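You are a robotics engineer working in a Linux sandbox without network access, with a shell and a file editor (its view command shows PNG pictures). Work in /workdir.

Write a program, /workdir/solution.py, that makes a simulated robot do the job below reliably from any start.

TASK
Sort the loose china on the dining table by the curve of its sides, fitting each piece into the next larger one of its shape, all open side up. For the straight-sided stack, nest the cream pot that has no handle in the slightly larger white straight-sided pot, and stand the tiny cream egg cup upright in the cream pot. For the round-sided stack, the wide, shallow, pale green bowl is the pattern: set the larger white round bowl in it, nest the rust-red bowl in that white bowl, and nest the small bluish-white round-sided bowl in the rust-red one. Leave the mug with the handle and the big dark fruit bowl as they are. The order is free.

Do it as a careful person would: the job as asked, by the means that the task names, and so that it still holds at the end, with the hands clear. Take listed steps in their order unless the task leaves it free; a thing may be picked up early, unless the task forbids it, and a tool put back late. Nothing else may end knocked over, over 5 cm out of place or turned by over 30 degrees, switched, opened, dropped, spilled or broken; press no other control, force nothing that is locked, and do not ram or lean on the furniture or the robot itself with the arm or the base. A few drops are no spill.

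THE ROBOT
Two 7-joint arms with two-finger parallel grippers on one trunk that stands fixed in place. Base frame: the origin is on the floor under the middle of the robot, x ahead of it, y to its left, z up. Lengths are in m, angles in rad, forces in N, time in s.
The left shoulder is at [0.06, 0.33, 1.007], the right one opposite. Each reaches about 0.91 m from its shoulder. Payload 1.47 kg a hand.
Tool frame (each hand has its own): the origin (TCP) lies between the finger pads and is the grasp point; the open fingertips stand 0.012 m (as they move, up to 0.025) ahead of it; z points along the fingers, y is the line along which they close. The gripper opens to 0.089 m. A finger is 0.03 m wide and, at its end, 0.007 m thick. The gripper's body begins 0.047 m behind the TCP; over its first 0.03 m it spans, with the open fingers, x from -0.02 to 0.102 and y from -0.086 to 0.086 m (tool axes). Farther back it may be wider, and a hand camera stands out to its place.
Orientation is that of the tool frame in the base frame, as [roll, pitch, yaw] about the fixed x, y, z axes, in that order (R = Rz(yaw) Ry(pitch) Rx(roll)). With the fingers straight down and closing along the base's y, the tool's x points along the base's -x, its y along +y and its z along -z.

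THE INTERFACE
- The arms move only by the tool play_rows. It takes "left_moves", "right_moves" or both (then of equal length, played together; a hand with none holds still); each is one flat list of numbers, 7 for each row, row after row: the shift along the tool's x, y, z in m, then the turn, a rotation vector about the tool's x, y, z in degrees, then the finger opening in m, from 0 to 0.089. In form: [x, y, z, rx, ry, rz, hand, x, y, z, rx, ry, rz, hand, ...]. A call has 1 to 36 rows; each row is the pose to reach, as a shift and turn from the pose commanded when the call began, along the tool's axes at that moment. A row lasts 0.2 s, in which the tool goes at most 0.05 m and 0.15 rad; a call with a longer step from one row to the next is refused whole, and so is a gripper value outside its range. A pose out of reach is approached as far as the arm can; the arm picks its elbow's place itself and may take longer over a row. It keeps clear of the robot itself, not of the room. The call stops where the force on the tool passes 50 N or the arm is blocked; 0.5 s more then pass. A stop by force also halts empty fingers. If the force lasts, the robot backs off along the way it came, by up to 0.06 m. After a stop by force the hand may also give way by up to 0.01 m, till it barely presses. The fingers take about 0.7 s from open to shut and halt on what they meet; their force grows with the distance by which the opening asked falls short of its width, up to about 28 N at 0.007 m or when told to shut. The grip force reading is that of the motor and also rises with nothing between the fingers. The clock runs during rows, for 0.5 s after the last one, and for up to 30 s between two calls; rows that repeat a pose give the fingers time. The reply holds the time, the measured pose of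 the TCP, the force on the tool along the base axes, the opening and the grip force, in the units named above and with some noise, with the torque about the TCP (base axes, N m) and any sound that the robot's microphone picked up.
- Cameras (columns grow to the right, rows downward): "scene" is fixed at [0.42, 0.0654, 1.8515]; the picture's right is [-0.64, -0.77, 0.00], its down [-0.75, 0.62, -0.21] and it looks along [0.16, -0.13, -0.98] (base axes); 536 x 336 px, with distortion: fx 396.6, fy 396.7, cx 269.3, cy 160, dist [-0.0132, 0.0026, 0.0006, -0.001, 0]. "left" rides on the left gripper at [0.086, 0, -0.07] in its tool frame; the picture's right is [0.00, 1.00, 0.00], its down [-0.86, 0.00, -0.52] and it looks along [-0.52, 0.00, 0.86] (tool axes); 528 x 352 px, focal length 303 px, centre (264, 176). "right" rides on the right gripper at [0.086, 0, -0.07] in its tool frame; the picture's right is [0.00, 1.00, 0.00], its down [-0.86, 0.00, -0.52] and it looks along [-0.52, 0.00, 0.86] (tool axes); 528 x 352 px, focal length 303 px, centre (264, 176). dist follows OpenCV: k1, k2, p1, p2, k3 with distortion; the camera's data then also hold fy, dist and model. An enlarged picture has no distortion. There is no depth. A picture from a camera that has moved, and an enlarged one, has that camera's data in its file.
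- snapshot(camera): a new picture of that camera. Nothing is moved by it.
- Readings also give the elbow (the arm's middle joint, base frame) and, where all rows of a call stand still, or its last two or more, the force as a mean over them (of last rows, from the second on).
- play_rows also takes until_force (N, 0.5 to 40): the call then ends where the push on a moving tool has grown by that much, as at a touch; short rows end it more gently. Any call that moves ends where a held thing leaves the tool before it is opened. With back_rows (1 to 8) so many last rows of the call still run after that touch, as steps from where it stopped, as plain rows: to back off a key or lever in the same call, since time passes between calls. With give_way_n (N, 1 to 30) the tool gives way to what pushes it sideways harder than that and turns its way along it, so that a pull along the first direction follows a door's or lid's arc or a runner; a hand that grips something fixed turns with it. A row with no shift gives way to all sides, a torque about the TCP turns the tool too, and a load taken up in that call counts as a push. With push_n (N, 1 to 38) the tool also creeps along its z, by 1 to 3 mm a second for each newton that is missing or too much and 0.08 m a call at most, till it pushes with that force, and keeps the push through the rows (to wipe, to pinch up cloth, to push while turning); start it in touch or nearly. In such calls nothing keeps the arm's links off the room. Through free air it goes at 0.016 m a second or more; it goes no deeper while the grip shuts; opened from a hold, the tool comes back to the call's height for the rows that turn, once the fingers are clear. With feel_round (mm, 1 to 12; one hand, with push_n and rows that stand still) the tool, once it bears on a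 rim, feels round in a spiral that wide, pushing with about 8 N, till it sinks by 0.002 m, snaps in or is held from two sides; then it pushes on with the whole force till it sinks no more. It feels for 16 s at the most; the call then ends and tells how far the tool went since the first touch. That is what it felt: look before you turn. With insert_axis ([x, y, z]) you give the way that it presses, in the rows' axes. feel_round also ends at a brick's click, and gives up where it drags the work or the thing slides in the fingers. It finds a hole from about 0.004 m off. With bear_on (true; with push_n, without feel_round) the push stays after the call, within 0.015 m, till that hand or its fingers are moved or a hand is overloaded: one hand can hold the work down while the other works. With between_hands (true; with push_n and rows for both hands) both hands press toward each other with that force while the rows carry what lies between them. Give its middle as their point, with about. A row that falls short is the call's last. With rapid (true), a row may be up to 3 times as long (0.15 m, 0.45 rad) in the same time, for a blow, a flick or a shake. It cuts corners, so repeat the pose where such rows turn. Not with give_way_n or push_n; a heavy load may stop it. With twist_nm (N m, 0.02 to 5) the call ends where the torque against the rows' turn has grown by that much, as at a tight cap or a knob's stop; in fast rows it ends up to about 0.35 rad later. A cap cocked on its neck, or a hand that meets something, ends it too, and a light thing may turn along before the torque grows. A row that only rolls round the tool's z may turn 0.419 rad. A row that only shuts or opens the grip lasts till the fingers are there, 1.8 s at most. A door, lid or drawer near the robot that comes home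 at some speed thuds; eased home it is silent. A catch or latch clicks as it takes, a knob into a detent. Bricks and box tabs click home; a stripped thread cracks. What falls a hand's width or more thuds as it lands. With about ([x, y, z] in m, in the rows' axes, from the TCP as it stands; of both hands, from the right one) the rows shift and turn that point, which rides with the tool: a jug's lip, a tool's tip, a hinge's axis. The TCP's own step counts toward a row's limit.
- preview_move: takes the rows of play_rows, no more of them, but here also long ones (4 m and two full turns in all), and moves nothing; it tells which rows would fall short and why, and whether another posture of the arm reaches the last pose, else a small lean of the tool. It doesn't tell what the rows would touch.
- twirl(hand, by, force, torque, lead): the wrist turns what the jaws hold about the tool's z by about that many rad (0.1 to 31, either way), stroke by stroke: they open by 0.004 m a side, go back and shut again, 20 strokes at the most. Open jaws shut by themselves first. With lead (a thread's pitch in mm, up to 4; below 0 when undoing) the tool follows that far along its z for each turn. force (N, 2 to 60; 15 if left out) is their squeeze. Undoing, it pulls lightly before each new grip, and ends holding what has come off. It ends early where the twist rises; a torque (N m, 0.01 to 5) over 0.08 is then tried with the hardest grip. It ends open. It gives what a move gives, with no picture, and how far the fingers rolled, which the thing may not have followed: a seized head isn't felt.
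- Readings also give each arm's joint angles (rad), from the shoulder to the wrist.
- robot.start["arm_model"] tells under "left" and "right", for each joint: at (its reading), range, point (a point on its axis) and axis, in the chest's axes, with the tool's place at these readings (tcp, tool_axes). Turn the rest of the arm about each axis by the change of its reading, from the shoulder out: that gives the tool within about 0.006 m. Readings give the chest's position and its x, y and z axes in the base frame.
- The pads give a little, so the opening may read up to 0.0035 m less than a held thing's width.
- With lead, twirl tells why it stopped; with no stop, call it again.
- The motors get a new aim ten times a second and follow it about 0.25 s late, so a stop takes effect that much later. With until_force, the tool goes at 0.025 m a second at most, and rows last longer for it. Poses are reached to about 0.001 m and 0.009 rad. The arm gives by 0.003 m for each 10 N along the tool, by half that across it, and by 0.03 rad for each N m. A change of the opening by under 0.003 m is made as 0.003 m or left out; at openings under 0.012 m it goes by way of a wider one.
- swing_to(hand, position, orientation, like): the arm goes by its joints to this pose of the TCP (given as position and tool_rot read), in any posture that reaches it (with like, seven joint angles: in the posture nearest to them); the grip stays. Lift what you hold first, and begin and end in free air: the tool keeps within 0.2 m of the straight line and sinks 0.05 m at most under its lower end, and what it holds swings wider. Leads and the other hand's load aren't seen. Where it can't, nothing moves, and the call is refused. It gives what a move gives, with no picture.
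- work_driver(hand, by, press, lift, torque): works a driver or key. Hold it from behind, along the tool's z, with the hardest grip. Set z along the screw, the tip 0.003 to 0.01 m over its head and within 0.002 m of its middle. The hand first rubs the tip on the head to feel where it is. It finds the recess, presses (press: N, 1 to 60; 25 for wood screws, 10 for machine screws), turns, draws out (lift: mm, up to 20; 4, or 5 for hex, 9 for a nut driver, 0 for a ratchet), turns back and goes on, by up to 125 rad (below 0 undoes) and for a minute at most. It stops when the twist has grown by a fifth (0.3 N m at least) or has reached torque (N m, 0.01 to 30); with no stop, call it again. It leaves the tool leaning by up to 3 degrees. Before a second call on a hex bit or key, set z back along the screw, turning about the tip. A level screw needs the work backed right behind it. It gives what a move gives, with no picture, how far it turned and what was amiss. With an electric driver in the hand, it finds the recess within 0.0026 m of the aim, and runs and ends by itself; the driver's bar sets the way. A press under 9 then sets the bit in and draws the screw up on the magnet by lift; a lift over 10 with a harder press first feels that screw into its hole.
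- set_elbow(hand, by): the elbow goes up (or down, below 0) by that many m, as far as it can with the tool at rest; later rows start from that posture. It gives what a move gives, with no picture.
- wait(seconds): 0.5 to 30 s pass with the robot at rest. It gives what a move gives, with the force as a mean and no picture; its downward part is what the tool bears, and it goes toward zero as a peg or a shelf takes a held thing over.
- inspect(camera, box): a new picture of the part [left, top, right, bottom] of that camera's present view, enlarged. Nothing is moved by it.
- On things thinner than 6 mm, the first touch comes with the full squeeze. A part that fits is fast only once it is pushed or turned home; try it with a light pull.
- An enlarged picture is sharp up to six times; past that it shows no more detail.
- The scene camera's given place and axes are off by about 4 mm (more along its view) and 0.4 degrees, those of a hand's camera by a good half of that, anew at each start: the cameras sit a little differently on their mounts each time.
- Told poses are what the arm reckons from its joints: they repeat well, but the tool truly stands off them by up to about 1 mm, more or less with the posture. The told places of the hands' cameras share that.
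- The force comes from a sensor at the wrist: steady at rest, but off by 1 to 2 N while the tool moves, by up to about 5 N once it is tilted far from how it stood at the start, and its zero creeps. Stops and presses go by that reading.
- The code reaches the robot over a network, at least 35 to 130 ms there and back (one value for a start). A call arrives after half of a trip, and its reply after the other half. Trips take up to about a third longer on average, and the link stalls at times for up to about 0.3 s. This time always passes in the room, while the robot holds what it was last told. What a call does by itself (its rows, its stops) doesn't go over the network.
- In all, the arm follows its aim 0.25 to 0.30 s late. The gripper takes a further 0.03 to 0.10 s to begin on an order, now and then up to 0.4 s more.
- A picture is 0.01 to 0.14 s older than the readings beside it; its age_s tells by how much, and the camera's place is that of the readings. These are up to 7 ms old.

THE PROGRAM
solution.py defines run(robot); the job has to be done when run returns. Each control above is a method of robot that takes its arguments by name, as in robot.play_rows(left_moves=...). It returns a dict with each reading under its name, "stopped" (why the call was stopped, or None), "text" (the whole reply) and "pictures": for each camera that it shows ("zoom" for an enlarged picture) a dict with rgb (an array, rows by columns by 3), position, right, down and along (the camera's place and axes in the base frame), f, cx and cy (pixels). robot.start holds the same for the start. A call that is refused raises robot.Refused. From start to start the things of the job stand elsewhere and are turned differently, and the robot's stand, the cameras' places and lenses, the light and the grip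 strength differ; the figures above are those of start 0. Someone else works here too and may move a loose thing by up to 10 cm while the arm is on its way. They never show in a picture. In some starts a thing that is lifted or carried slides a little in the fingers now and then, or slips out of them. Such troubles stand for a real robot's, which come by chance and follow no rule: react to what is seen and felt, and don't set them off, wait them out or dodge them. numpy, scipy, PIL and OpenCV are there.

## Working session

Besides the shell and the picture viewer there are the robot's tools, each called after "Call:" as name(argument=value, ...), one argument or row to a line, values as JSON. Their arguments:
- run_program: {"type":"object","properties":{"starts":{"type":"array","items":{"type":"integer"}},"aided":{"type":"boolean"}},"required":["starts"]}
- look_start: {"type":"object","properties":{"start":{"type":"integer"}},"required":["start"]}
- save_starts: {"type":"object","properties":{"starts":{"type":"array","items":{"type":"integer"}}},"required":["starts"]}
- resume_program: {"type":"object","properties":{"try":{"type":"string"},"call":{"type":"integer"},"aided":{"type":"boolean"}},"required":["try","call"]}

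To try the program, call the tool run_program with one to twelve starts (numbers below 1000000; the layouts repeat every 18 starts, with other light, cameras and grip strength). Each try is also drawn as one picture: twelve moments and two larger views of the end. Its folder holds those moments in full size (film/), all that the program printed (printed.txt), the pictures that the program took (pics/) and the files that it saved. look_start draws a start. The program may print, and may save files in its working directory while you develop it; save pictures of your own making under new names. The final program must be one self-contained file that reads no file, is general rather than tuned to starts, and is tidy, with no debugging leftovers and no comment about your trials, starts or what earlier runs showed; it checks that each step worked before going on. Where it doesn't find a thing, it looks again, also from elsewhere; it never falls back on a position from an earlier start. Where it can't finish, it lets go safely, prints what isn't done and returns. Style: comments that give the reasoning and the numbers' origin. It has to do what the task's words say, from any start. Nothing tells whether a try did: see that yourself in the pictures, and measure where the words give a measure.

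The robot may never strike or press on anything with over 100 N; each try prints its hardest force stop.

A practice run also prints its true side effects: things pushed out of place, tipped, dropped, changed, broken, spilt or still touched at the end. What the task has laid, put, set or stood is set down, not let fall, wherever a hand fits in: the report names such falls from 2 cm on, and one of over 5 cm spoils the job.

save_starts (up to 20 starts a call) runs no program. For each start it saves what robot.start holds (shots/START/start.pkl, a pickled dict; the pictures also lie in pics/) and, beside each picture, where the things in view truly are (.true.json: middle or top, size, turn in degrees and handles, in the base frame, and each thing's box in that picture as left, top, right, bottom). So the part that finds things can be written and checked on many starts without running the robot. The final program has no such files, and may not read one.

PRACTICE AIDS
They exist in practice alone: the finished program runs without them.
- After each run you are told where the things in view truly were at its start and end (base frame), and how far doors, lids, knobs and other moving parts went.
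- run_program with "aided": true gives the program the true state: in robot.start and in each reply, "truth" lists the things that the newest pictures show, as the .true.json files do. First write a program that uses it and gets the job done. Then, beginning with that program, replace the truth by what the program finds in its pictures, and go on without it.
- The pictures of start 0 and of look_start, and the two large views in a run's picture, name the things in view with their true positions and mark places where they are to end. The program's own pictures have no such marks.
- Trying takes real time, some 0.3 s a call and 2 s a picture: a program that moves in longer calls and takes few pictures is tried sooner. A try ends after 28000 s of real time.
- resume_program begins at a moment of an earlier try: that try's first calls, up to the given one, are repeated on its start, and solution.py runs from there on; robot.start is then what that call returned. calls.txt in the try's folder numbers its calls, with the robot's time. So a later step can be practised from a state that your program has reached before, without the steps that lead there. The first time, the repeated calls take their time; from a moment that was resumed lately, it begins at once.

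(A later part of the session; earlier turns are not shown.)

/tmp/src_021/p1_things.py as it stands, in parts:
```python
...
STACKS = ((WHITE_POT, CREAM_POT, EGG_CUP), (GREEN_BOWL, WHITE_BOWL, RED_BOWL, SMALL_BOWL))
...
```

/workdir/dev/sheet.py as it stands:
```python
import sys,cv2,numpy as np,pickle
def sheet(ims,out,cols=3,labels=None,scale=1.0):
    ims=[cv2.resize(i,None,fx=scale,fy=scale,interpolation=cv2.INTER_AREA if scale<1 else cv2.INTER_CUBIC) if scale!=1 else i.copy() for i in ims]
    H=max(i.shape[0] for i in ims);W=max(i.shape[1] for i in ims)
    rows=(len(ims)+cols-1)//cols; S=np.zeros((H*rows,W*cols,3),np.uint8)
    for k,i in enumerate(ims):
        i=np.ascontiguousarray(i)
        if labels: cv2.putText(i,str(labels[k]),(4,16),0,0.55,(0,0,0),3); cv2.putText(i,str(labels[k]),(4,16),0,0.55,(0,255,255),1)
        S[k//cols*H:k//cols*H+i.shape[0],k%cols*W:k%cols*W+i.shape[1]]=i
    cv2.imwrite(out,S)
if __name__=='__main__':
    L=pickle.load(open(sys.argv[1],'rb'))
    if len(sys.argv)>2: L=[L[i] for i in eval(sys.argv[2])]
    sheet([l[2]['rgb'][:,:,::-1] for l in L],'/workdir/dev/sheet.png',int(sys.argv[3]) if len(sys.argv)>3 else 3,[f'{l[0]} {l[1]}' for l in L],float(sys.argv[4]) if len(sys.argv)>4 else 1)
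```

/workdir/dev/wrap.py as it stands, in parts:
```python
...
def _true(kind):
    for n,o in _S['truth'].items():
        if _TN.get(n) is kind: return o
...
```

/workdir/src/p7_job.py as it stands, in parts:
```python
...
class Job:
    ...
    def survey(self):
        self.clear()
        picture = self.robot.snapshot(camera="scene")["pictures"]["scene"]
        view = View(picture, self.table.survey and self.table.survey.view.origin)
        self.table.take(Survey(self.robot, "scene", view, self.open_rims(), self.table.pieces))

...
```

```bash
cd /workdir && sed -n 830,1228p solution.py
```

```text
        return self.pinch.kind, self.arm, self.pinch.side


def best_heading(arm, pinch, piece, others, table):
    headings = arm.bearing(piece.centre) + HEADINGS
    costs = [awkwardness(arm, pinch, piece, heading, others, table) for heading in headings]
    return min(zip(costs, headings))


def plans(arms, piece, goal, table):
    """All ways to bring a piece to its goal in one carry, the best first."""
    others = table.others(piece.kind)
    beside = [other for other in others if apart(other.centre, goal.centre) > other.kind.radius]
    found = []
    for arm in arms:
        for side in (1, -1):
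            # A slant leaves less of the pads on the wall, but a far or leaning piece needs it.
            for slant in range(0, 56, 5):
                pinch = Pinch(piece.kind, side, np.radians(slant))
                first, pick = best_heading(arm, pinch, piece, others, table)
                if first < np.inf:
                    second, put = best_heading(arm, pinch, goal, beside, table)
                    found.append(Plan(arm, pinch, pick, put, first + second + slant / 8))
    return sorted((plan for plan in found if plan.cost < np.inf), key=lambda plan: plan.cost)


def relay(arms, piece, goal, table):
    """The cost of having one arm leave the piece for the other, the spot, and the plans to it."""
    kind = piece.kind
    shared = np.arange(0.5, 0.8, 0.02), np.arange(-0.2, 0.21, 0.02)     # where both arms reach
    cells = np.stack(np.meshgrid(*shared, [TABLE]), -1).reshape(-1, 3)
    disc = np.vstack([share * (kind.radius + 0.02) * spokes(UP, 24)[0] for share in (0.3, 0.65, 1)])
    free = table.survey.bare(cells[:, None] + disc).mean(1) > 0.97
    free &= cells[:, 0] > table.front + kind.radius + 0.01
    for other in table.others(kind):
        free &= apart(cells, other.centre) > other.kind.radius + kind.radius + 0.03
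    options = [(np.inf, None, [])]
    for cell in sorted(cells[free], key=lambda cell: apart(cell, np.array([0.62, 0, 0])))[:12:3]:
        spot = standing(kind, cell)
        there, on = plans(arms, piece, spot, table), plans(arms, spot, goal, table)
        if there and on:
            options.append((there[0].cost + on[0].cost, spot, there))
    return min(options, key=lambda option: option[0])


def route(piece, goal, table):
    """The places of the rim's middle on the way to above the goal.

    A piece that slips comes to least harm low over bare wood. So the way bends round the other
    china and off the table's edge, and rises only where something has to be passed over.
    """
    kind, others = piece.kind, table.others(piece.kind)
    t = np.linspace(0, 1, 61)[:, None]
    straight = piece.centre + t * t * (3 - 2 * t) * (goal.centre - piece.centre)
    across = np.cross(UP, unit(goal.centre - piece.centre + 1e-6))
    bulges = np.linspace(-0.3, 0.3, 13)
    ways = np.array([straight + 3 * t * (1 - t) * ((1 - t) * first + t * second) * across
                     for first in bulges for second in bulges])
    under, overlap = np.full(ways.shape[:2], TABLE), np.zeros(ways.shape[:2])
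    for other in others:    # the margin is for the outer finger and for what the survey errs
        depth = other.kind.radius + kind.radius + 0.025 - apart(ways, other.centre)
        under = np.maximum(under, np.where(depth > 0, other.centre[2], TABLE))
        overlap = np.maximum(overlap, depth / 0.03)
    outline = TABLE * UP + (kind.radius + 0.01) * spokes(UP, 12)[0]
    clutter = table.cluttered(ways[..., None, :] * [1, 1, 0] + outline).mean(-1)
    brink = np.maximum(table.front + kind.base + 0.03 - ways[..., 0], 0) / 0.03
    beyond = ways[..., 0] > max(piece.centre[0], goal.centre[0]) + 0.005    # toward full stretch
    # The weights are the lengths of detour that one length of such a way is worth.
    risk = 2 * (under > TABLE) + 4 * (overlap + brink) + 3 * clutter + 20 * beyond
    steps = apart(ways[:, 1:], ways[:, :-1])
    best = np.argmin((steps * (1 + risk[:, 1:])).sum(1))
    way, gone = ways[best], np.r_[0, np.cumsum(steps[best])]
    ramps = under[best] - 1.5 * abs(gone[:, None] - gone)   # it rises ahead of each rim
    way[:, 2] = ramps.max(1) + CLEAR + kind.height
    return way


def carry_poses(held, way, first, last, step):
    """Tool poses that take a level piece along a way while the heading goes from first to last."""
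    # The TCP swings round the piece, and a row may turn by 0.15 rad: both count toward a step.
    length = np.r_[0, np.cumsum(np.linalg.norm(np.diff(way, axis=0), axis=1) + 1e-6)]
    turn = abs(last - first)
    count = int(max((length[-1] + turn * held.kind.radius) / step, turn * 0.2 / step)) + 1
    shares = np.linspace(0, 1, count + 1)
    places = np.column_stack([np.interp(shares * length[-1], length, column) for column in way.T])
    return [pose_for(held, Piece(held.kind, place, UP), first + share * (last - first))
            for share, place in zip(shares, places)]


def look_poses(arm, point, distance):
    """Poses that show a point in the middle of the picture, the best first.

    A view about 30 degrees off plumb shows both where a rim is and how it is tilted.
    """
    bearing, rated = arm.bearing(point), []
    for lean in np.radians([0, 15, 30, 45]):
        for turn in np.radians([0, 45, -45, 90, -90]):
            rotation = leaning(bearing, lean) @ Rotation.from_rotvec([0, 0, turn]).as_matrix()
            sight = rotation @ unit(np.array([-0.4, 0, 0.9]))   # just over the fingertips
            pose = Pose(point - distance * sight - rotation @ [0.086, 0, -0.07], rotation)
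            slant = abs(np.arccos(-sight[2]) - np.radians(30))
            rated.append((2 * arm.strain(pose) + 2 * slant + 0.2 * abs(turn), pose))
    return [pose for cost, pose in sorted(rated, key=lambda pair: pair[0]) if cost < np.inf]


# ---------------------------------------------------------------------------- the job

FOUND = 0.36        # a rim that is there scores 0.45 to 0.8, wood grain and shadows under 0.3
SURE = 0.5          # a fit that has caught only part of a rim scores less than this
TOUCH = 3           # N; just over what the force reading wanders while the tool moves
ROUNDS = 8          # attempts at one piece; going by way of the other arm takes two
TOURS = 3           # of the whole table for one piece; after these it does not stand open side up
# Seen from 0.36 m, these places cover the part of the table that the arms reach.
LOOKOUTS = np.array([(x, y, TABLE) for y in (0.12, -0.12, 0.36, -0.36) for x in (0.62, 0.82)])


def refit(view, guess, sideways, lengthways=0.002, tilt=1.0):
    """The piece as a hand's camera shows it near the guess; a poor match widens the search."""
    fits = [fit_rim(view, guess, sideways, lengthways, tilt)]
    if fits[0][1] < SURE:
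        fits.append(fit_rim(view, guess, 2 * sideways, 2 * lengthways, 2 * tilt))
    piece, score, _ = max(fits, key=lambda fit: fit[1])
    if score < FOUND:
        raise Trouble(f"the {guess.kind.name} is not where it was")
    return piece


class Job:
    def __init__(self, robot):
        self.robot = robot
        self.arms = [Arm(robot, "left"), Arm(robot, "right")]
        self.placed = {stack: 1 for stack in STACKS}    # how many of its pieces are in place
        self.table = Table()
        self.held = None        # the gripped piece, in the tool frame
        self.failed = []        # grips that have gone wrong
        self.tours = Counter()  # how often each piece has been sought all over the table

    def use(self, arm):
        """Gets the other arm out of this one's way."""
        for other in self.arms:
            if other is not arm:
                other.park()
        return arm

    def clear(self):
        """Frees the hands, wherever an attempt has left them, and takes them off the table."""
        for arm in self.arms:
            if arm.holds():
                arm.feel(arm.pose.shifted((TABLE + TIP - arm.pose.position[2]) * UP), TOUCH)
            if arm.asked == 0:
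                arm.grip(PINCH_OPENING)
            rise = TABLE + 0.15 - arm.pose.position[2]      # the swing may sink by 0.05 m
            if rise > 0.01:     # a little toward the shoulder, as the arm may be at full stretch
                back = -0.3 * level(arm.bearing(arm.pose.position))
                arm.withdraw(arm.pose.shifted(rise * (UP + back)))
        self.use(None)

    # ---- looking

    def open_rims(self):
        """The pieces that nothing covers, with the heights of their rims."""
        pieces = []
        for stack, count in self.placed.items():
            pieces.append(nested(stack[count - 1], (0, 0)))
            pieces.extend(standing(kind, (0, 0)) for kind in stack[count:])
        return {piece.kind: piece.centre[2] for piece in pieces}

    def survey(self):
        self.clear()
        picture = self.robot.snapshot(camera="scene")["pictures"]["scene"]
        view = View(picture, self.table.survey and self.table.survey.view.origin)
        self.table.take(Survey(self.robot, "scene", view, self.open_rims(), self.table.pieces))

    def look_at(self, point, distance=0.23, unlike=None):
        """Points the nearer hand's camera there, `unlike` an earlier view. Returns that arm."""
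        for arm in sorted(self.arms, key=lambda arm: apart(arm.shoulder, point)):
            poses = [pose for pose in look_poses(arm, point, distance)
                     if unlike is None or apart(pose.place(arm.mount), unlike.origin) > 0.09]
            for pose in poses[:4]:
                if self.use(arm).can_pass([pose]):
                    arm.move(pose, WIDE)
                    return arm
        raise Trouble("a place to look at is out of reach")

    def sightings(self, kind):
        """Where a piece may be: where it was last seen, then wherever the hands' cameras see it."""
        if kind in self.table.pieces:
            yield self.table.pieces[kind]
        self.tours[kind] += 1
        if self.tours[kind] > TOURS:
            return
        print(f"Looking for the {kind.name} from elsewhere.")
        for point in LOOKOUTS:
            arm = self.look_at(point, 0.36)
            seen = Survey(self.robot, arm.name, arm.look(), self.open_rims(), {}).pieces
            if kind in seen:
                yield seen[kind]

    def look_for(self, guess, unlike=None):
        """A near view of a piece, without the other china but for what it is to stand in."""
        view = self.look_at(guess.centre, unlike=unlike).look()
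        for other in self.table.others(guess.kind):
            if other.kind not in HOSTS[guess.kind]:
                view.hide(other.hull())
        return view

    def locate(self, kind, loose):
        """Finds a piece and measures it from near by. Returns it with that picture."""
        others = self.table.others(kind)
        for guess in self.sightings(kind):
            view = self.look_for(guess)
            piece, score, _ = fit_rim(view, guess, 0.01, 0.002, 1)
            if score < SURE or loose and piece.touches(others):
                piece, score = search_rim([view, self.look_for(guess, view)], guess, others)
            if score > SURE:
                self.table.note(piece)
                return piece, view
        raise Trouble(f"the {kind.name} is not to be seen")

    def check_stack(self, stack):
        """Measures a stack from its top piece outward. Returns that piece."""
        top, view = self.locate(stack[self.placed[stack] - 1], loose=False)
        piece = top
        for kind in reversed(HOSTS[top.kind]):
            view.hide(piece.rim())
            play = kind.radius - piece.kind.radius
            host, score, _ = fit_rim(view, nested(kind, piece.centre), 0.001 + play / 2, 0.001, 0.5)
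            if score < FOUND or not piece.sits_in(nested(kind, host.centre)):
                self.placed[stack] -= 1
                raise Trouble(f"the {piece.kind.name} is not in its place")
            piece = nested(kind, host.centre)
            self.table.note(piece)
        return nested(top.kind, top.centre)

    # ---- one piece

    def pick(self, plan, piece):
        """Pinches the piece, which is measured twice on the way in case it has been moved."""
        arm, pinch = plan.arm, plan.pinch
        near = piece.kind.depth + 0.018     # the fingertips stand that far over the rim
        for standoff, sideways in ((STANDOFF, 0.004), (near, 0.002)):
            arm.move(pinch.backed(pose_for(pinch.held, piece, plan.pick), standoff), PINCH_OPENING)
            piece = refit(arm.look(), piece, sideways)
        pose = pose_for(pinch.held, piece, plan.pick)
        arm.move(pinch.backed(pose, near - 0.008))
        if arm.feel(pose, TOUCH + 2):       # a finger that only brushes the wall may go on
            raise Trouble(f"a finger met something at the {piece.kind.name}")
        arm.grip(0)
        if not arm.holds():
            raise Trouble(f"the fingers missed the {piece.kind.name}")
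        return piece

    def check_hold(self, plan):
        """Measures how the piece sits in the fingers. Returns the picture."""
        arm, kind = plan.arm, plan.pinch.kind
        if not arm.holds():
            raise Trouble(f"the {kind.name} slipped out of the fingers")
        view = arm.look()
        fits = [fit_rim(view, arm.pose.carrying(self.held), 0.003, 0.004, 4)]
        if fits[0][1] < SURE:
            centres, axes = plan.pinch.slid(arm.pose)
            best = np.argmax(view.rim_score(kind, centres, axes, 36)[0])
            fits.append(fit_rim(view, Piece(kind, centres[best], axes[best]), 0.002, 0.002, 2))
        piece, score, _ = max(fits, key=lambda fit: fit[1])
        if score < FOUND:
            raise Trouble(f"the {kind.name} has shifted in the fingers")
        self.held = arm.pose.holding(piece)
        return view

    def carry(self, arm, goal, heading):
        """Takes the held piece, level, to above its goal."""
        piece = arm.pose.carrying(self.held)
        way = route(piece, goal, self.table)
        if piece.tilt > 9:      # its foot swings out as it is levelled, so it is lifted clear first
            arm.move(arm.pose.shifted(way[0] - piece.centre), step=0.01)
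        poses = carry_poses(self.held, way, arm.pose.heading, heading, 0.022)
        arm.go(arm.line(poses[0], 0.02, self.held.centre) + poses[1:])

    def lower(self, arm, goal, heading):
        """Lowers the held piece till it touches. Returns how far that is above its goal."""
        seat = pose_for(self.held, goal, heading)
        arm.move(seat.shifted((arm.pose.carrying(self.held).centre[2] - goal.centre[2]) * UP))
        arm.feel(seat.shifted(-0.006 * UP), TOUCH)      # past it by twice the height's error
        return arm.pose.position[2] - seat.position[2]

    def let_go(self, plan, goal):
        """Opens the fingers just enough and draws them back."""
        arm = plan.arm
        self.table.pieces[goal.kind] = goal
        arm.grip(arm.reading("opening") + 0.009)    # the pads' give takes up to 3.5 mm of it
        arm.withdraw(plan.pinch.backed(arm.pose))

    def put(self, plan, goal, host):
        arm, kind = plan.arm, goal.kind
        view = self.check_hold(plan)
        if host:
            view.hide(arm.pose.carrying(self.held).hull())
            goal = upright(refit(view, host, 0.002, 0.001, 0.5), host.centre[2]).seat(kind)
            inward = unit((goal.centre - pose_for(self.held, goal, plan.put).position) * [1, 1, 0])
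            goal = goal.shifted(kind.aside * inward)
        gap = self.lower(arm, goal, plan.put)
        if not arm.holds():
            raise Trouble(f"the {kind.name} slipped out of the fingers")
        # Where no finger fits between the two walls, the outer one lands on the host's rim.
        if gap > kind.depth + 0.004:
            raise Trouble(f"the {kind.name} does not go down into its place")
        self.let_go(plan, goal)

    def transfer(self, plan, piece, goal, host):
        """Brings a piece to its goal or, if that fails, back to where it stood."""
        arm, kind = plan.arm, piece.kind
        piece = self.pick(plan, piece)
        self.held = arm.pose.holding(piece)
        try:
            # A short lift first: the piece has to come along by at least half of it.
            arm.move(arm.pose.shifted(0.018 * UP), step=0.01)
            self.check_hold(plan)
            if arm.pose.carrying(self.held).foot[2] < piece.foot[2] + 0.009:
                raise Trouble(f"the {kind.name} slides in the fingers")
            self.carry(arm, goal, plan.put)
            self.put(plan, goal, host)
        except (Trouble, self.robot.Refused):
            if arm.holds() and piece.stands:
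                self.carry(arm, piece, plan.pick)
                self.lower(arm, piece, plan.pick)
                self.let_go(plan, piece)
            else:
                self.table.pieces[kind] = standing(kind, arm.pose.carrying(self.held).centre)
            raise

    def choose(self, options, piece, goal):
        """The best of the plans that the arm's joints can carry out, rather not one that failed."""
        way = route(piece, goal, self.table)
        options = sorted(options, key=lambda plan: plan.cost + self.failed.count(plan.grip))
        for plan in options[:8]:
            pinch = plan.pinch
            pick, put = pose_for(pinch.held, piece, plan.pick), pose_for(pinch.held, goal, plan.put)
            carry = carry_poses(pinch.held, way, plan.pick, plan.put, 0.06)
            stations = [pinch.backed(pick), pick, *carry, put, pinch.backed(put)]
            if self.use(plan.arm).can_pass(stations):
                return plan
        raise Trouble(f"no arm can bring the {piece.kind.name} to its place")

    def bring(self, piece, host):
        """Sets a piece in its host and returns True or, if no arm reaches both well, sets it
        down between the two arms."""
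        kind, goal = piece.kind, host.seat(piece.kind)
        options = plans(self.arms, piece, goal, self.table)
        cost = options[0].cost if options else np.inf
        if cost > 3:        # near the arm's limits; a second grip counts as a cost of 2
            relayed, spot, first_legs = relay(self.arms, piece, goal, self.table)
            if relayed + 2 < cost:
                goal, host, options = spot, None, first_legs
        plan = self.choose(options, piece, goal)
        print(f"The {plan.arm.name} arm sets the {kind.name} "
              + (f"in the {host.kind.name}." if host else "down for the other arm."))
        try:
            self.transfer(plan, piece, goal, host)
        except Trouble:
            self.failed.append(plan.grip)
            raise
        return host is not None

    # ---- the whole

    def build(self, stack):
        """Works at a stack till a look shows it complete. Returns whether it is.

        Each round checks what the last one has set in, and takes it off the count if it is amiss.
        """
        rounds = Counter()
        while rounds[self.placed[stack]] < ROUNDS:
            rounds[self.placed[stack]] += 1
            try:
                self.survey()
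                if self.placed[stack] == len(stack):
                    self.check_stack(stack)
                    return True
                piece, _ = self.locate(stack[self.placed[stack]], loose=True)
                host = self.check_stack(stack)
                if piece.sits_in(host) or self.bring(piece, host):
                    self.placed[stack] += 1
            except (Trouble, self.robot.Refused) as trouble:
                print(f"Setback: {trouble}.")
        return False


def run(robot):
    job = Job(robot)
    # The first stack is checked again at the end, as it has stood unwatched.
    done = {stack: job.build(stack) for stack in STACKS + STACKS[:1]}
    try:
        job.clear()
    except (Trouble, robot.Refused) as trouble:
        print(f"The hands are not drawn right back: {trouble}.")
    for stack in STACKS:
        if not done[stack]:
            left = ", ".join(kind.name for kind in stack[job.placed[stack]:]) or "the last check"
            print(f"Not done in the {stack[0].name}: {left}.")
```

```bash
cd /workdir && ls; ls src dev; cat build.sh; sed -n 38,75p runs/024_start300/calls.txt | cut -c1-220
```

```text
build.sh
dev
pics
runs
shots
solution.py
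src
start0
dev:
base.py
cands.pkl
common.py
drop.py
e1.py
e2.py
e3.py
e4.py
e5.py
e6.py
exp1.py
far.py
fing.py
fing2.py
logs.py
m0.png
m1.png
m2.png
mont.py
prof.py
reach.py
rimprof.py
searches.pkl
sheet.png
sheet.py
sheet2.png
shim.py
show.sh
summ.py
t_bias.py
t_cal.py
t_cal2.py
t_close.py
t_clut.py
t_collect.py
t_drag.py
t_edge.py
t_err.py
t_hand.py
t_hand2.py
t_held.py
t_held2.py
t_lean.py
t_loc.py
t_moves.py
t_nest.py
t_plan.py
t_reach.py
t_red.py
t_refit.py
t_route.py
t_s2.py
t_scene.py
t_scene2.py
t_search.py
t_show.py
t_span.py
t_sshow.py
t_stack.py
tr.py
wrap.py

src:
p1_things.py
p2_see.py
p3_find.py
p4_survey.py
p5_arm.py
p6_plan.py
p7_job.py
#!/bin/sh
cd /workdir; if [ "$1" = dev ]; then cat src/p*.py dev/wrap.py $2 > solution.py; else cat src/p*.py > solution.py; fi; python3 -m py_compile solution.py && rm -rf __pycache__; wc -l solution.py
38 47.5 s inspect
39 47.7 s inspect
40 48.0 s inspect
41 48.2 s inspect
42 48.5 s preview_move
43 54.5 s play_rows
44 54.5 s snapshot
45 54.8 s preview_move
46 60.5 s play_rows
47 60.6 s snapshot
48 61.9 s preview_move
49 64.4 s play_rows
50 64.5 s snapshot
51 66.6 s play_rows
52 66.7 s snapshot
53 67.6 s play_rows
54 69.6 s play_rows
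55 71.4 s play_rows
56 72.4 s play_rows
57 72.5 s snapshot
58 75.2 s play_rows
59 76.2 s play_rows
60 79.3 s swing_to
61 79.4 s snapshot
62 80.4 s inspect
63 80.6 s inspect
64 80.8 s inspect
65 81.1 s inspect
66 81.3 s inspect
67 81.6 s preview_move
68 86.5 s play_rows
69 86.5 s snapshot
70 86.8 s preview_move
71 86.8 s preview_move
72 91.7 s play_rows
73 91.7 s snapshot
74 100.4 s swing_to
75 100.5 s preview_move
```

```bash
cd /workdir; echo ------; cat dev/wrap.py; echo -----; cat dev/drop.py; echo ----; cat dev/summ.py; echo ----; cat dev/common.py
```

```text
------


# ======== dev logging (not part of the final program)
import pickle as _pk, time as _tm, traceback as _tb, sys as _sys
_TN={'egg cup':EGG_CUP,'sugar pot':CREAM_POT,'sugar basin':WHITE_POT,'dessert dish':SMALL_BOWL,'soup bowl':RED_BOWL,'cereal bowl':WHITE_BOWL,'pasta bowl':GREEN_BOWL}
_LOG=[]; _S={'truth':{},'n':0,'t':0}
def _true(kind):
    for n,o in _S['truth'].items():
        if _TN.get(n) is kind: return o
def _brief(o): return f"{o['name']} {o.get('centre')} tilt {o.get('tilt')} z {o.get('foot_top_z')}"
class _Proxy:
    def __init__(s,r): s._r=r; s.start=r.start; s.Refused=r.Refused; s._note(r.start)
    def _note(s,rep):
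        for o in rep.get('truth') or []: _S['truth'][o['name']]=o
        _S['t']=rep.get('t',_S['t'])
    def __getattr__(s,name):
        f=getattr(s._r,name)
        def call(**k):
            rep=f(**k); _S['n']+=1; s._note(rep)
            pics={c:{**p,'rgb':cv2.imencode('.png',np.asarray(p['rgb'])[:,:,::-1])[1]} for c,p in (rep.get('pictures') or {}).items()}
            _LOG.append(dict(n=_S['n'],call=name,args=k,rep={**{a:b for a,b in rep.items() if a not in('pictures','arm_model')},'pictures':pics}))
            if name in('play_rows','swing_to'):
                h=k.get('hand') or ('left' if 'left_moves' in k else 'right')
                hold=''
                if rep[h+'_opening']<0.03 and _S.get('kind') and _true(_S['kind']):
                    o=_true(_S['kind']); hold=f" | {o['centre']} tilt {o['tilt']} z {o['foot_top_z']}"
                print(f"   #{_S['n']} t{rep['t']:.1f} {name[:5]} {h[0]} {len(k.get(h+'_moves',[]))//7}r p{rep[h+'_position']} F{rep[h+'_force']} q{np.round(rep[h+'_joint angles'],1).tolist()} op {rep[h+'_opening']} {rep[h+'_finger_force']}{hold} {(rep['stopped'] or '')[:50]}{' SOUND '+str(rep['sound']) if rep.get('sound') else ''}")
            if name=='preview_move' and 'fall short' in rep['text']: print('   preview',rep['text'][:300])
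            return rep
        return call
_fit_rim=fit_rim
def fit_rim(view,guess,*a,**k):
    r=_fit_rim(view,guess,*a,**k); o=_true(guess.kind); p=r[0]; err=''
    if o and o.get('centre'):
        mid=p.centre-p.axis*p.kind.height/2; err=f"err {np.round((mid-o['centre'])*1e3,1)} true tilt {o['tilt']}"
    _LOG.append(dict(n=_S['n'],call='fit',kind=guess.kind.name,guess=(guess.centre,guess.axis),spread=a,fit=(p.centre,p.axis),score=r[1],seen=r[2],origin=view.origin,truth=dict(_S['truth'])))
    print(f"     {'SURVEY' if view.origin[2]>1.5 else ''}fit #{_S['n']} {guess.kind.name} at {np.round(p.centre,3)} moved {np.round((p.centre-guess.centre)*1e3,1)} tilt {p.tilt:.1f} score {r[1]:.2f} seen {r[2]:.2f} {err}")
    return r
_pick=Job.pick
def _pick2(self,plan,piece,*a,**k):
    _S['kind']=piece.kind
    print(f"  PLAN {plan.arm.name} side {plan.pinch.side} slant {np.degrees(plan.pinch.slant):.0f} pick {np.degrees(plan.pick):.0f} put {np.degrees(plan.put):.0f} cost {plan.cost:.1f}")
    return _pick(self,plan,piece,*a,**k)
Job.pick=_pick2
_run=run
def run(robot):
    np.set_printoptions(suppress=True,legacy='1.25'); t0=_tm.time()
    try: _run(_Proxy(robot))
    except Exception: _tb.print_exc(file=_sys.stdout)
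    finally:
        _pk.dump(_LOG,open('log.pkl','wb')); print('robot t',_S['t'],'calls',_S['n'],'cpu',round(_tm.process_time()),'real',round(_tm.time()-t0)); print('\n'*1700)
_search_rim=search_rim
def search_rim(views,guess,others):
    t0=_tm.process_time(); r=_search_rim(views,guess,others); o=_true(guess.kind); p=r[0]; err=''
    if o and o.get('centre'):
        mid=p.centre-p.axis*p.kind.height/2; err=f"err {np.round((mid-o['centre'])*1e3,1)} true tilt {o['tilt']}"
    _LOG.append(dict(n=_S['n'],call='search',kind=guess.kind.name,guess=(guess.centre,guess.axis),others=[(q.kind.name,q.centre,q.axis) for q in others],fit=(p.centre,p.axis),score=r[1],origins=[v.origin for v in views],truth=dict(_S['truth'])))
    print(f"     SEARCH #{_S['n']} {guess.kind.name} at {np.round(p.centre,3)} moved {np.round((p.centre-guess.centre)*1e3,1)} tilt {p.tilt:.1f} score {r[1]:.2f} {err} cpu {_tm.process_time()-t0:.0f}")
    return r
_call_limit=1100
_survey=Job.survey
def _survey2(self):
    if _S['n']>_call_limit or _S['t']>1000: raise RuntimeError('dev limit')
    return _survey(self)
Job.survey=_survey2
-----

# ======== dev: forced drops near the host
_carry=Job.carry; _dropped={}; _rng=np.random.default_rng()
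def _carry2(self,arm,goal,heading):
    k=goal.kind; stack=[s for s in STACKS if k in s][0]; host=stack[stack.index(k)-1]
    if goal.foot[2]<TABLE+0.003 or _dropped.get(k,0)>=_NDROP: return _carry(self,arm,goal,heading)
    piece=arm.pose.carrying(self.held)
    d=_rng.uniform(0.1,0.9)*(host.radius+k.radius)
    if apart(piece.centre,goal.centre)<d+0.01: return _carry(self,arm,goal,heading)
    _dropped[k]=_dropped.get(k,0)+1
    way=route(piece,goal,self.table)
    poses=carry_poses(self.held,way,arm.pose.heading,heading,0.022)
    n=[i for i,p in enumerate(poses) if apart(p.carrying(self.held).centre,goal.centre)>d][-1]
    arm.go(arm.line(poses[0],0.02,self.held.centre)+poses[1:n+1])
    print(f"  DROP {k.name} at {apart(arm.pose.carrying(self.held).centre,goal.centre):.3f} of {host.radius+k.radius:.3f}")
    arm.grip(0.02); arm.grip(0.02); arm.grip(0)
    print("  DROPPED",_true(k))
    raise Trouble("forced drop")
Job.carry=_carry2
_NDROP=1
----
from logs import *
import re
for run in sorted(glob.glob('/workdir/runs/'+sys.argv[1]+'*')):
    if not os.path.exists(run+'/log.pkl'): continue
    L=pickle.load(open(run+'/log.pkl','rb')); truth={}; kind=None; out=[]; tg=0; held=False; mins=[]
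    for l in L:
        if l['call']=='search': continue
        if l['call']=='fit':
            if l['origin'][2]<1.5:
                if not held: kind=KN[l['kind']]
                if l['score']<0.47: mins.append(f"#{l['n']}{l['kind'][:3]}{l['score']:.2f}")
            continue
        before=dict(truth); r=l['rep']
        for o in r.get('truth') or []: truth[o['name']]=o
        if l['call']!='play_rows': continue
        h='left' if 'left_moves' in l['args'] else 'right'; m=l['args'][h+'_moves']
        a,b=true_piece(before,kind) if kind else None,true_piece(truth,kind) if kind else None
        if m==[0]*7: held=True; tg=r['t']; out.append(f"| {kind.name[:3]} {h[0]}"); continue
        if held and m[-1]>0:
            held=False
            if a and b: out.append(f"fall{(a['foot_top_z'][0]-b['foot_top_z'][0])*1e3:.0f}"+(f" tilt{a['tilt']}>{b['tilt']}" if max(a['tilt'],b['tilt'])>3 else ''))
        elif held and r[h+'_opening']<0.002:
            held=False; out.append(f"SLIP#{l['n']} +{r['t']-tg:.1f}s tcpz {r[h+'_position'][2]:.3f} -> tilt {b and b['tilt']} {b and b['foot_top_z']}")
        elif held and b and b['tilt']>6: out.append(f"slid#{l['n']}+{r['t']-tg:.1f}s:{b['tilt']}")
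    print(run.split('/')[-1],' '.join(out))
    print('    end tilts',[true_piece(truth,k)['tilt'] for k in KINDS if true_piece(truth,k)],'low',' '.join(mins))
    for s in open(run+'/printed.txt'):
        if re.match(r'Setback|Looking|Not done|Traceback|     SEARCH|  DROP ',s): print('    ',s.strip()[:170])
----
import sys,os,pickle,json,glob,time; sys.path.insert(0,'/workdir/dev')
from sheet import sheet
exec(''.join(open(f).read() for f in sorted(glob.glob('/workdir/src/p*.py'))))
KINDS=STACKS[0]+STACKS[1]
TN={'egg cup':EGG_CUP,'sugar pot':CREAM_POT,'sugar basin':WHITE_POT,'dessert dish':SMALL_BOWL,'soup bowl':RED_BOWL,'cereal bowl':WHITE_BOWL,'pasta bowl':GREEN_BOWL}
STARTS=sorted(int(x) for x in os.listdir('/workdir/shots'))
def load(i): return pickle.load(open(f'/workdir/shots/{i}/start.pkl','rb'))
def true_start(i):
    T={}
    for c in ('scene','left','right'):
        for o in json.load(open(f'/workdir/shots/{i}/pics/000_{c}.true.json'))['things']:
            n={'sugar basin1':'sugar basin','pasta bowl4':'pasta bowl'}.get(o['name'],o['name'])
            if n in TN: T[TN[n]]=Piece(TN[n],np.array([*(o.get('centre') or o['top'])[:2],0.76+TN[n].height]),UP)
    return T
def tool(st,h): return np.array(st[h+'_position']),Rotation.from_euler('xyz',st[h+'_tool_rot']).as_matrix()
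np.set_printoptions(suppress=True,linewidth=200,legacy='1.25')
```

```bash
cd /workdir && ls runs/024_start300/pics | head -60; sed -n 60,90p runs/024_start308/calls.txt; ls runs/024_start308/pics | head -70; ls runs
```

```text
000_left.json
000_left.png
000_right.json
000_right.png
000_scene.json
000_scene.png
004_scene.json
004_scene.png
005_zoom.json
005_zoom.png
006_zoom.json
006_zoom.png
007_zoom.json
007_zoom.png
008_zoom.json
008_zoom.png
009_zoom.json
009_zoom.png
010_zoom.json
010_zoom.png
011_zoom.json
011_zoom.png
012_zoom.json
012_zoom.png
016_right.json
016_right.png
019_right.json
019_right.png
023_right.json
023_right.png
025_right.json
025_right.png
031_right.json
031_right.png
033_right.json
033_right.png
042_scene.json
042_scene.png
043_zoom.json
043_zoom.png
044_zoom.json
044_zoom.png
045_zoom.json
045_zoom.png
046_zoom.json
046_zoom.png
047_zoom.json
047_zoom.png
048_zoom.json
048_zoom.png
052_right.json
052_right.png
056_right.json
056_right.png
059_right.json
059_right.png
062_right.json
062_right.png
068_right.json
068_right.png
60 91.9 s inspect
61 92.2 s inspect
62 92.5 s inspect
63 92.7 s preview_move
64 96.7 s play_rows
65 96.8 s snapshot
66 100.0 s swing_to
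67 100.1 s preview_move
68 104.9 s play_rows
69 105.0 s snapshot
70 114.2 s preview_move
71 116.5 s play_rows
72 116.6 s snapshot
73 118.6 s play_rows
74 118.7 s snapshot
75 119.7 s play_rows
76 121.7 s play_rows
77 122.8 s play_rows
78 123.8 s play_rows
79 123.9 s snapshot
80 127.3 s play_rows
81 128.4 s play_rows
82 129.4 s play_rows
83 132.4 s swing_to
84 132.5 s snapshot
85 133.3 s inspect
86 133.5 s inspect
87 133.8 s inspect
88 134.0 s inspect
89 134.3 s inspect
90 134.5 s preview_move
000_left.json
000_left.png
000_right.json
000_right.png
000_scene.json
000_scene.png
005_scene.json
005_scene.png
006_zoom.json
006_zoom.png
007_zoom.json
007_zoom.png
008_zoom.json
008_zoom.png
009_zoom.json
009_zoom.png
010_zoom.json
010_zoom.png
011_zoom.json
011_zoom.png
012_zoom.json
012_zoom.png
013_zoom.json
013_zoom.png
017_right.json
017_right.png
020_right.json
020_right.png
024_right.json
024_right.png
026_right.json
026_right.png
032_right.json
032_right.png
035_right.json
035_right.png
043_scene.json
043_scene.png
044_zoom.json
044_zoom.png
045_zoom.json
045_zoom.png
046_zoom.json
046_zoom.png
047_zoom.json
047_zoom.png
048_zoom.json
048_zoom.png
049_zoom.json
049_zoom.png
053_left.json
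053_left.png
058_right.json
058_right.png
062_right.json
062_right.png
064_right.json
064_right.png
068_scene.json
068_scene.png
069_zoom.json
069_zoom.png
070_zoom.json
070_zoom.png
071_zoom.json
071_zoom.png
072_zoom.json
072_zoom.png
073_zoom.json
073_zoom.png
002_start0
003_start0
004_start0
005_start0
006_start3
007_start0
010_start0
011_start0
012_start0
013_start1
013_start10
013_start12
013_start2
013_start4
013_start5
014_start6
015_start11
015_start13
015_start6
015_start7
015_start8
015_start9
016_start14
016_start15
016_start16
016_start17
017_start0
017_start14
017_start15
017_start16
017_start17
017_start19
017_start24
017_start3
018_start20
018_start21
018_start22
018_start23
018_start25
018_start26
018_start27
018_start28
018_start29
018_start30
018_start31
018_start32
019_start29
020_start200
020_start201
020_start202
020_start203
020_start204
020_start205
020_start206
020_start207
020_start208
020_start209
020_start210
020_start211
021_start1301
021_start1302
021_start1303
021_start1304
021_start1305
021_start1306
021_start212
021_start213
021_start214
021_start215
021_start216
021_start217
022_start40
022_start48
023_start16
024_start300
024_start301
024_start302
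024_start303
024_start304
024_start305
024_start306
024_start307
024_start308
024_start309
024_start310
024_start311
```

```bash
cd /workdir && cat dev/sheet.py dev/logs.py; ls runs/024_start300/pics | grep right.png | head -20; ls runs/024_start308/pics | grep -E "right.png|left.png" | head -24
```

```text
import sys,cv2,numpy as np,pickle
def sheet(ims,out,cols=3,labels=None,scale=1.0):
    ims=[cv2.resize(i,None,fx=scale,fy=scale,interpolation=cv2.INTER_AREA if scale<1 else cv2.INTER_CUBIC) if scale!=1 else i.copy() for i in ims]
    H=max(i.shape[0] for i in ims);W=max(i.shape[1] for i in ims)
    rows=(len(ims)+cols-1)//cols; S=np.zeros((H*rows,W*cols,3),np.uint8)
    for k,i in enumerate(ims):
        i=np.ascontiguousarray(i)
        if labels: cv2.putText(i,str(labels[k]),(4,16),0,0.55,(0,0,0),3); cv2.putText(i,str(labels[k]),(4,16),0,0.55,(0,255,255),1)
        S[k//cols*H:k//cols*H+i.shape[0],k%cols*W:k%cols*W+i.shape[1]]=i
    cv2.imwrite(out,S)
if __name__=='__main__':
    L=pickle.load(open(sys.argv[1],'rb'))
    if len(sys.argv)>2: L=[L[i] for i in eval(sys.argv[2])]
    sheet([l[2]['rgb'][:,:,::-1] for l in L],'/workdir/dev/sheet.png',int(sys.argv[3]) if len(sys.argv)>3 else 3,[f'{l[0]} {l[1]}' for l in L],float(sys.argv[4]) if len(sys.argv)>4 else 1)
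from common import *
KN={k.name:k for k in KINDS}
def unpack(p): return {**p,'rgb':cv2.imdecode(p['rgb'],1)[:,:,::-1]}
def true_piece(truth,kind):
    for n,o in truth.items():
        if TN.get(n) is kind and o.get('centre'): return o
def hand_fits(run):
    """every fit made in a hand picture: dict with picture, readings, truth"""
    L=pickle.load(open(run+'/log.pkl','rb')); st={}; out=[]; pic=None; k=0
    for l in L:
        if l['call']=='search': continue
        if l['call']=='fit':
            if l['origin'][2]<1.5: out.append({**l,'pic':pic,'cam':cam,'st':dict(st),'run':run,'second':k>0}); k+=1
        else:
            st.update({a:b for a,b in l['rep'].items() if a!='pictures'})
            if l['call']=='snapshot': cam=l['args']['camera']; pic=l['rep']['pictures'][cam]; k=0
    return out
def view_of(f):
    p=unpack(f['pic']); pose=Pose(*tool(f['st'],f['cam'])); v=View(p,pose.place(mount(f['run'],f['cam'])) if '013_' in f['run'] else f['origin'])
    for s in(1,-1): v.hide(pose.place(finger_corners(f['st'][f['cam']+'_opening'],s)))
    return v,pose
def draw(img,v,piece,col,sc=1):
    o=spokes(piece.axis,60)[0]
    for p in v.project(piece.centre+piece.kind.radius*o-BEVEL*piece.axis): cv2.circle(img,tuple(np.int32((p+.5)*sc)),1,col,-1)

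_M={}
def mount(run,h):
    if (run,h) not in _M:
        s=load(int(run.split('start')[1])); _M[run,h]=camera_mount(s['pictures'][h],*tool(s,h),s[h+'_opening'])
    return _M[run,h]
000_right.png
016_right.png
019_right.png
023_right.png
025_right.png
031_right.png
033_right.png
052_right.png
056_right.png
059_right.png
062_right.png
068_right.png
082_right.png
087_right.png
102_right.png
108_right.png
123_right.png
127_right.png
139_right.png
144_right.png
000_left.png
000_right.png
017_right.png
020_right.png
024_right.png
026_right.png
032_right.png
035_right.png
053_left.png
058_right.png
062_right.png
064_right.png
078_left.png
083_right.png
087_right.png
089_right.png
095_right.png
110_right.png
124_right.png
129_right.png
134_left.png
140_left.png
145_right.png
152_right.png
```

```bash
cd /workdir/dev && python3 - <<'E'
from sheet import sheet
import cv2
a=['024_start300/pics/%s_right.png'%n for n in ('062','068','082','087')]+['024_start308/pics/%s_right.png'%n for n in ('089','095','110','124')]
sheet([cv2.imread('/workdir/runs/'+p) for p in a],'sheet.png',2,a)
E
```

```text
(no output)
```

View /workdir/dev/sheet.png

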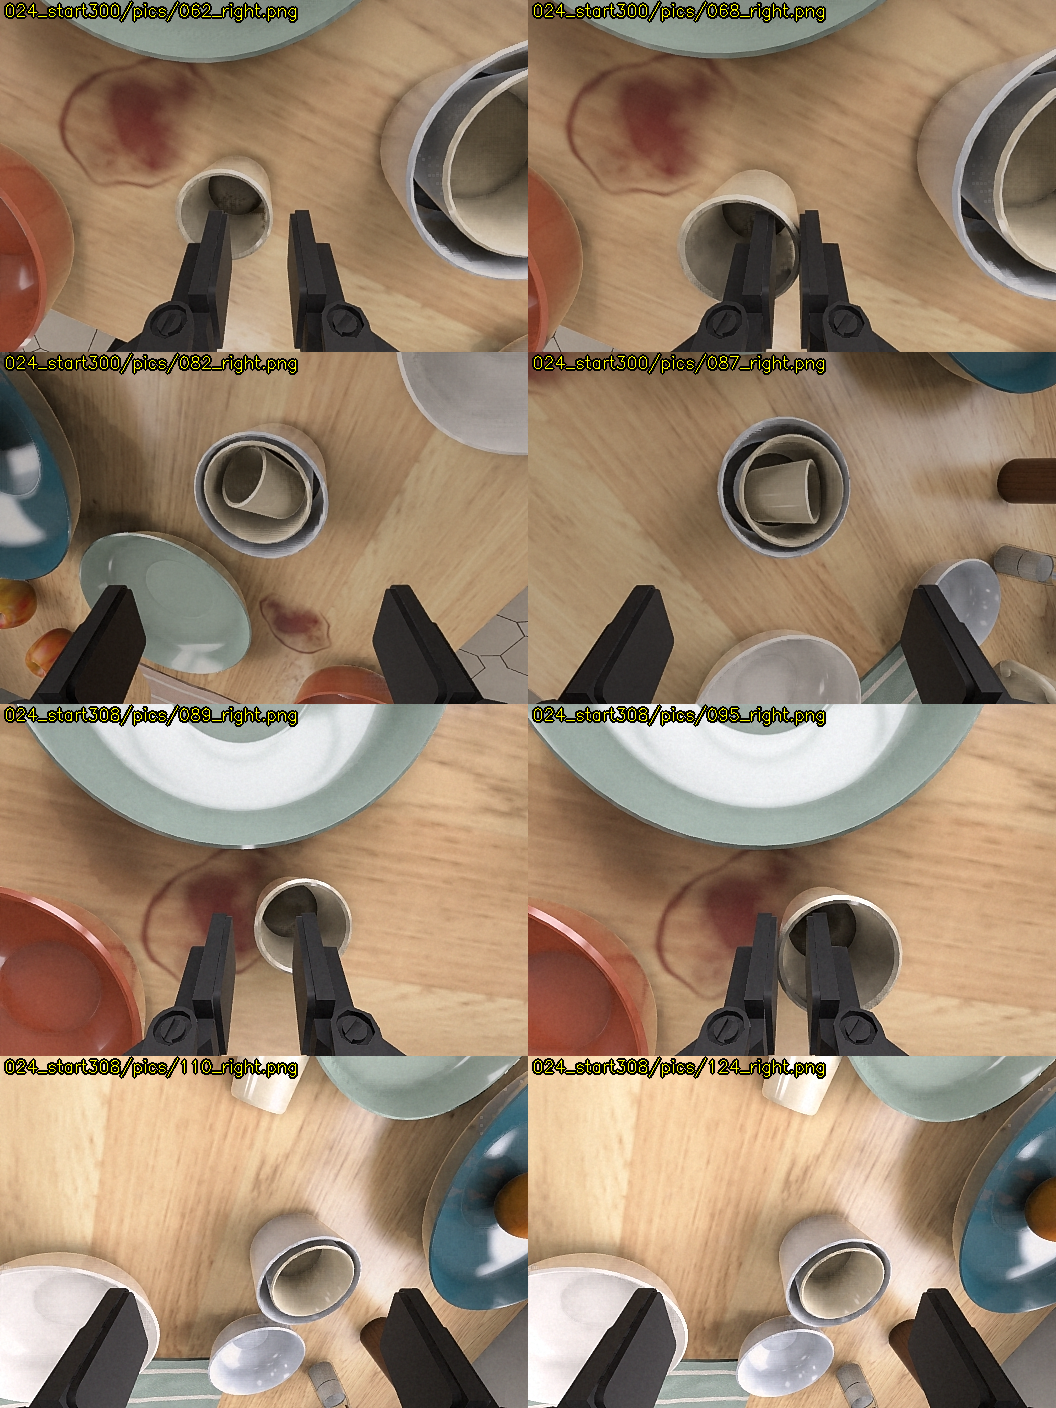

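```bash
cd /workdir && cat > dev/short.py <<'E'

# ======== dev: stop after the first failed transfer of a pot
_transfer=Job.transfer
def _transfer2(self,plan,piece,goal,host):
    try: return _transfer(self,plan,piece,goal,host)
    except Exception as e:
        print('  FAILED',e)
        if 'not where' in str(e): raise
        self.survey(); print('  AFTER',_true(piece.kind)); raise RuntimeError('stop')
Job.transfer=_transfer2
_build=Job.build
def _build2(self,stack):
    if stack is not STACKS[0]: raise RuntimeError('stop')
    return _build(self,stack)
Job.build=_build2
E
./build.sh dev dev/short.py
```

```text
1308 solution.py
```

Call:
run_program(
  starts=[300,308],
  aided=true,
)

```text
start 300: the program ran to its end; ended at 92 s after 73 calls; force stops 0; side effects: none; picture: runs/025_start300/film.png
truly, at the start (base frame, m): sugar pot middle [0.611, -0.113, 0.788], turned 107.0 degrees; sugar basin1 top [0.794, -0.13, 0.765], turned -2.0 degrees; egg cup middle [0.706, -0.024, 0.784], turned 139.0 degrees; counter sugar top [0.611, -0.113, 0.765], turned 107.0 degrees; cereal bowl middle [0.68, -0.28, 0.788], turned 90.0 degrees; pasta bowl4 top [0.86, 0.06, 0.767], turned 90.0 degrees; soup bowl middle [0.617, 0.106, 0.791], turned -168.0 degrees; cereal bowl4 top [0.68, -0.28, 0.767], turned 90.0 degrees; dessert dish middle [0.886, -0.345, 0.783], turned -97.0 degrees; soup bowl3 top [0.617, 0.106, 0.767], turned -168.0 degrees
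truly, at the end (base frame, m): sugar pot middle [0.788, -0.131, 0.793], turned 143.0 degrees; sugar basin1 top [0.788, -0.126, 0.765], turned -3.0 degrees; egg cup middle [0.789, -0.128, 0.794], turned 101.0 degrees; counter sugar top [0.788, -0.131, 0.77], turned 143.0 degrees; cereal bowl middle [0.68, -0.28, 0.788], turned 90.0 degrees; pasta bowl4 top [0.86, 0.06, 0.767], turned 90.0 degrees; soup bowl middle [0.617, 0.106, 0.791], turned -168.0 degrees; cereal bowl4 top [0.68, -0.28, 0.767], turned 90.0 degrees; dessert dish middle [0.886, -0.345, 0.783], turned -97.0 degrees; soup bowl3 top [0.617, 0.106, 0.767], turned -168.0 degrees; sugar basin middle [0.788, -0.126, 0.79], turned -3.0 degrees; pasta bowl middle [0.86, 0.06, 0.783], turned 90.0 degrees; pepper mill middle [1.06, -0.3, 0.85], turned 90.0 degrees; salt shaker middle [1.0, -0.38, 0.804], turned 90.0 degrees; right dining table drawer middle [0.876, -0.358, 0.644], slid to 0.0 (shut 0.0, open 0.605); orange middle [1.109, -0.064, 0.8]
truly, parts that move: right dining table drawer slides from 0 (shut) to 605 (open) mm: 0 at the start, 0 to 0 on the way, 0 at the end; left dining table drawer slides from 0 (shut) to 605 (open) mm: 0 at the start, 0 to 0 on the way, 0 at the end
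een 1.00 err [ 0.2 -0.1  1.9] true tilt 0
     fit #73 cream pot at [ 0.788 -0.131  0.821] moved [-0.9 -2.9  0.9] tilt 0.3 score 0.76 seen 1.00 err [0.2 0.1 0.4] true tilt 0
     fit #73 white pot at [ 0.789 -0.126  0.821] moved [1.1 4.9 0.6] tilt 0.1 score 0.66 seen 1.00 err [1.2 0.  0.6] true tilt 0
Traceback (most recent call last):
  File "solution.py", line 1276, in run
    try: _run(_Proxy(robot))
         ~~~~^^^^^^^^^^^^^^^
  File "solution.py", line 1220, in run
    done = {stack: job.build(stack) for stack in STACKS + STACKS[:1]}
                   ~~~~~~~~~^^^^^^^
  File "solution.py", line 1306, in _build2
    if stack is not STACKS[0]: raise RuntimeError('stop')
                               ^^^^^^^^^^^^^^^^^^^^^^^^^^
RuntimeError: stop
robot t 92.4 calls 73 cpu 12 real 179

start 308: the program ran to its end; ended at 142 s after 95 calls; force stops 0; side effects: none; picture: runs/025_start308/film.png
truly, at the start (base frame, m): sugar pot middle [0.536, -0.037, 0.788], turned -85.0 degrees; sugar basin1 top [0.821, -0.138, 0.765], turned 3.0 degrees; egg cup middle [0.588, 0.055, 0.784], turned 166.0 degrees; counter sugar top [0.536, -0.037, 0.765], turned -85.0 degrees; cereal bowl middle [0.63, -0.23, 0.788], turned 90.0 degrees; pasta bowl4 top [0.81, 0.11, 0.767], turned 90.0 degrees; soup bowl middle [0.605, 0.188, 0.791], turned 100.0 degrees; cereal bowl4 top [0.63, -0.23, 0.767], turned 90.0 degrees; dessert dish middle [0.817, -0.265, 0.783], turned 2.0 degrees; soup bowl3 top [0.605, 0.188, 0.767], turned 100.0 degrees
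truly, at the end (base frame, m): sugar pot middle [0.816, -0.139, 0.793], turned -15.0 degrees; sugar basin1 top [0.816, -0.135, 0.765], turned 4.0 degrees; egg cup middle [0.818, -0.137, 0.794], turned 96.0 degrees; counter sugar top [0.816, -0.139, 0.77], turned -15.0 degrees; cereal bowl middle [0.63, -0.23, 0.788], turned 90.0 degrees; pasta bowl4 top [0.81, 0.11, 0.767], turned 90.0 degrees; soup bowl middle [0.605, 0.188, 0.791], turned 100.0 degrees; cereal bowl4 top [0.63, -0.23, 0.767], turned 90.0 degrees; dessert dish middle [0.817, -0.265, 0.783], turned 2.0 degrees; soup bowl3 top [0.605, 0.188, 0.767], turned 100.0 degrees; sugar basin middle [0.816, -0.135, 0.79], turned 4.0 degrees; pepper mill middle [1.01, -0.25, 0.85], turned 90.0 degrees; salt shaker middle [0.95, -0.33, 0.804], turned 90.0 degrees; pasta bowl middle [0.81, 0.11, 0.783], turned 90.0 degrees; napkin middle [0.679, -0.448, 0.761], its own corners [[0.818, -0.585, 0.761], [0.808, -0.31, 0.762], [0.541, -0.311, 0.766], [0.541, -0.589, 0.761]], 99% lying open; orange middle [1.059, -0.014, 0.8]
0 err [1.1 0.6 2. ] true tilt 0
     fit #95 cream pot at [ 0.817 -0.139  0.821] moved [-2.  -3.   0.8] tilt 0.1 score 0.76 seen 1.00 err [ 0.9 -0.5  0.3] true tilt 0
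     fit #95 white pot at [ 0.817 -0.135  0.819] moved [ 0.1  4.7 -0.7] tilt 0.2 score 0.71 seen 1.00 err [ 0.8  0.3 -0.7] true tilt 0
Traceback (most recent call last):
  File "solution.py", line 1276, in run
    try: _run(_Proxy(robot))
         ~~~~^^^^^^^^^^^^^^^
  File "solution.py", line 1220, in run
    done = {stack: job.build(stack) for stack in STACKS + STACKS[:1]}
                   ~~~~~~~~~^^^^^^^
  File "solution.py", line 1306, in _build2
    if stack is not STACKS[0]: raise RuntimeError('stop')
                               ^^^^^^^^^^^^^^^^^^^^^^^^^^
RuntimeError: stop
robot t 141.8 calls 95 cpu 40 real 315
```

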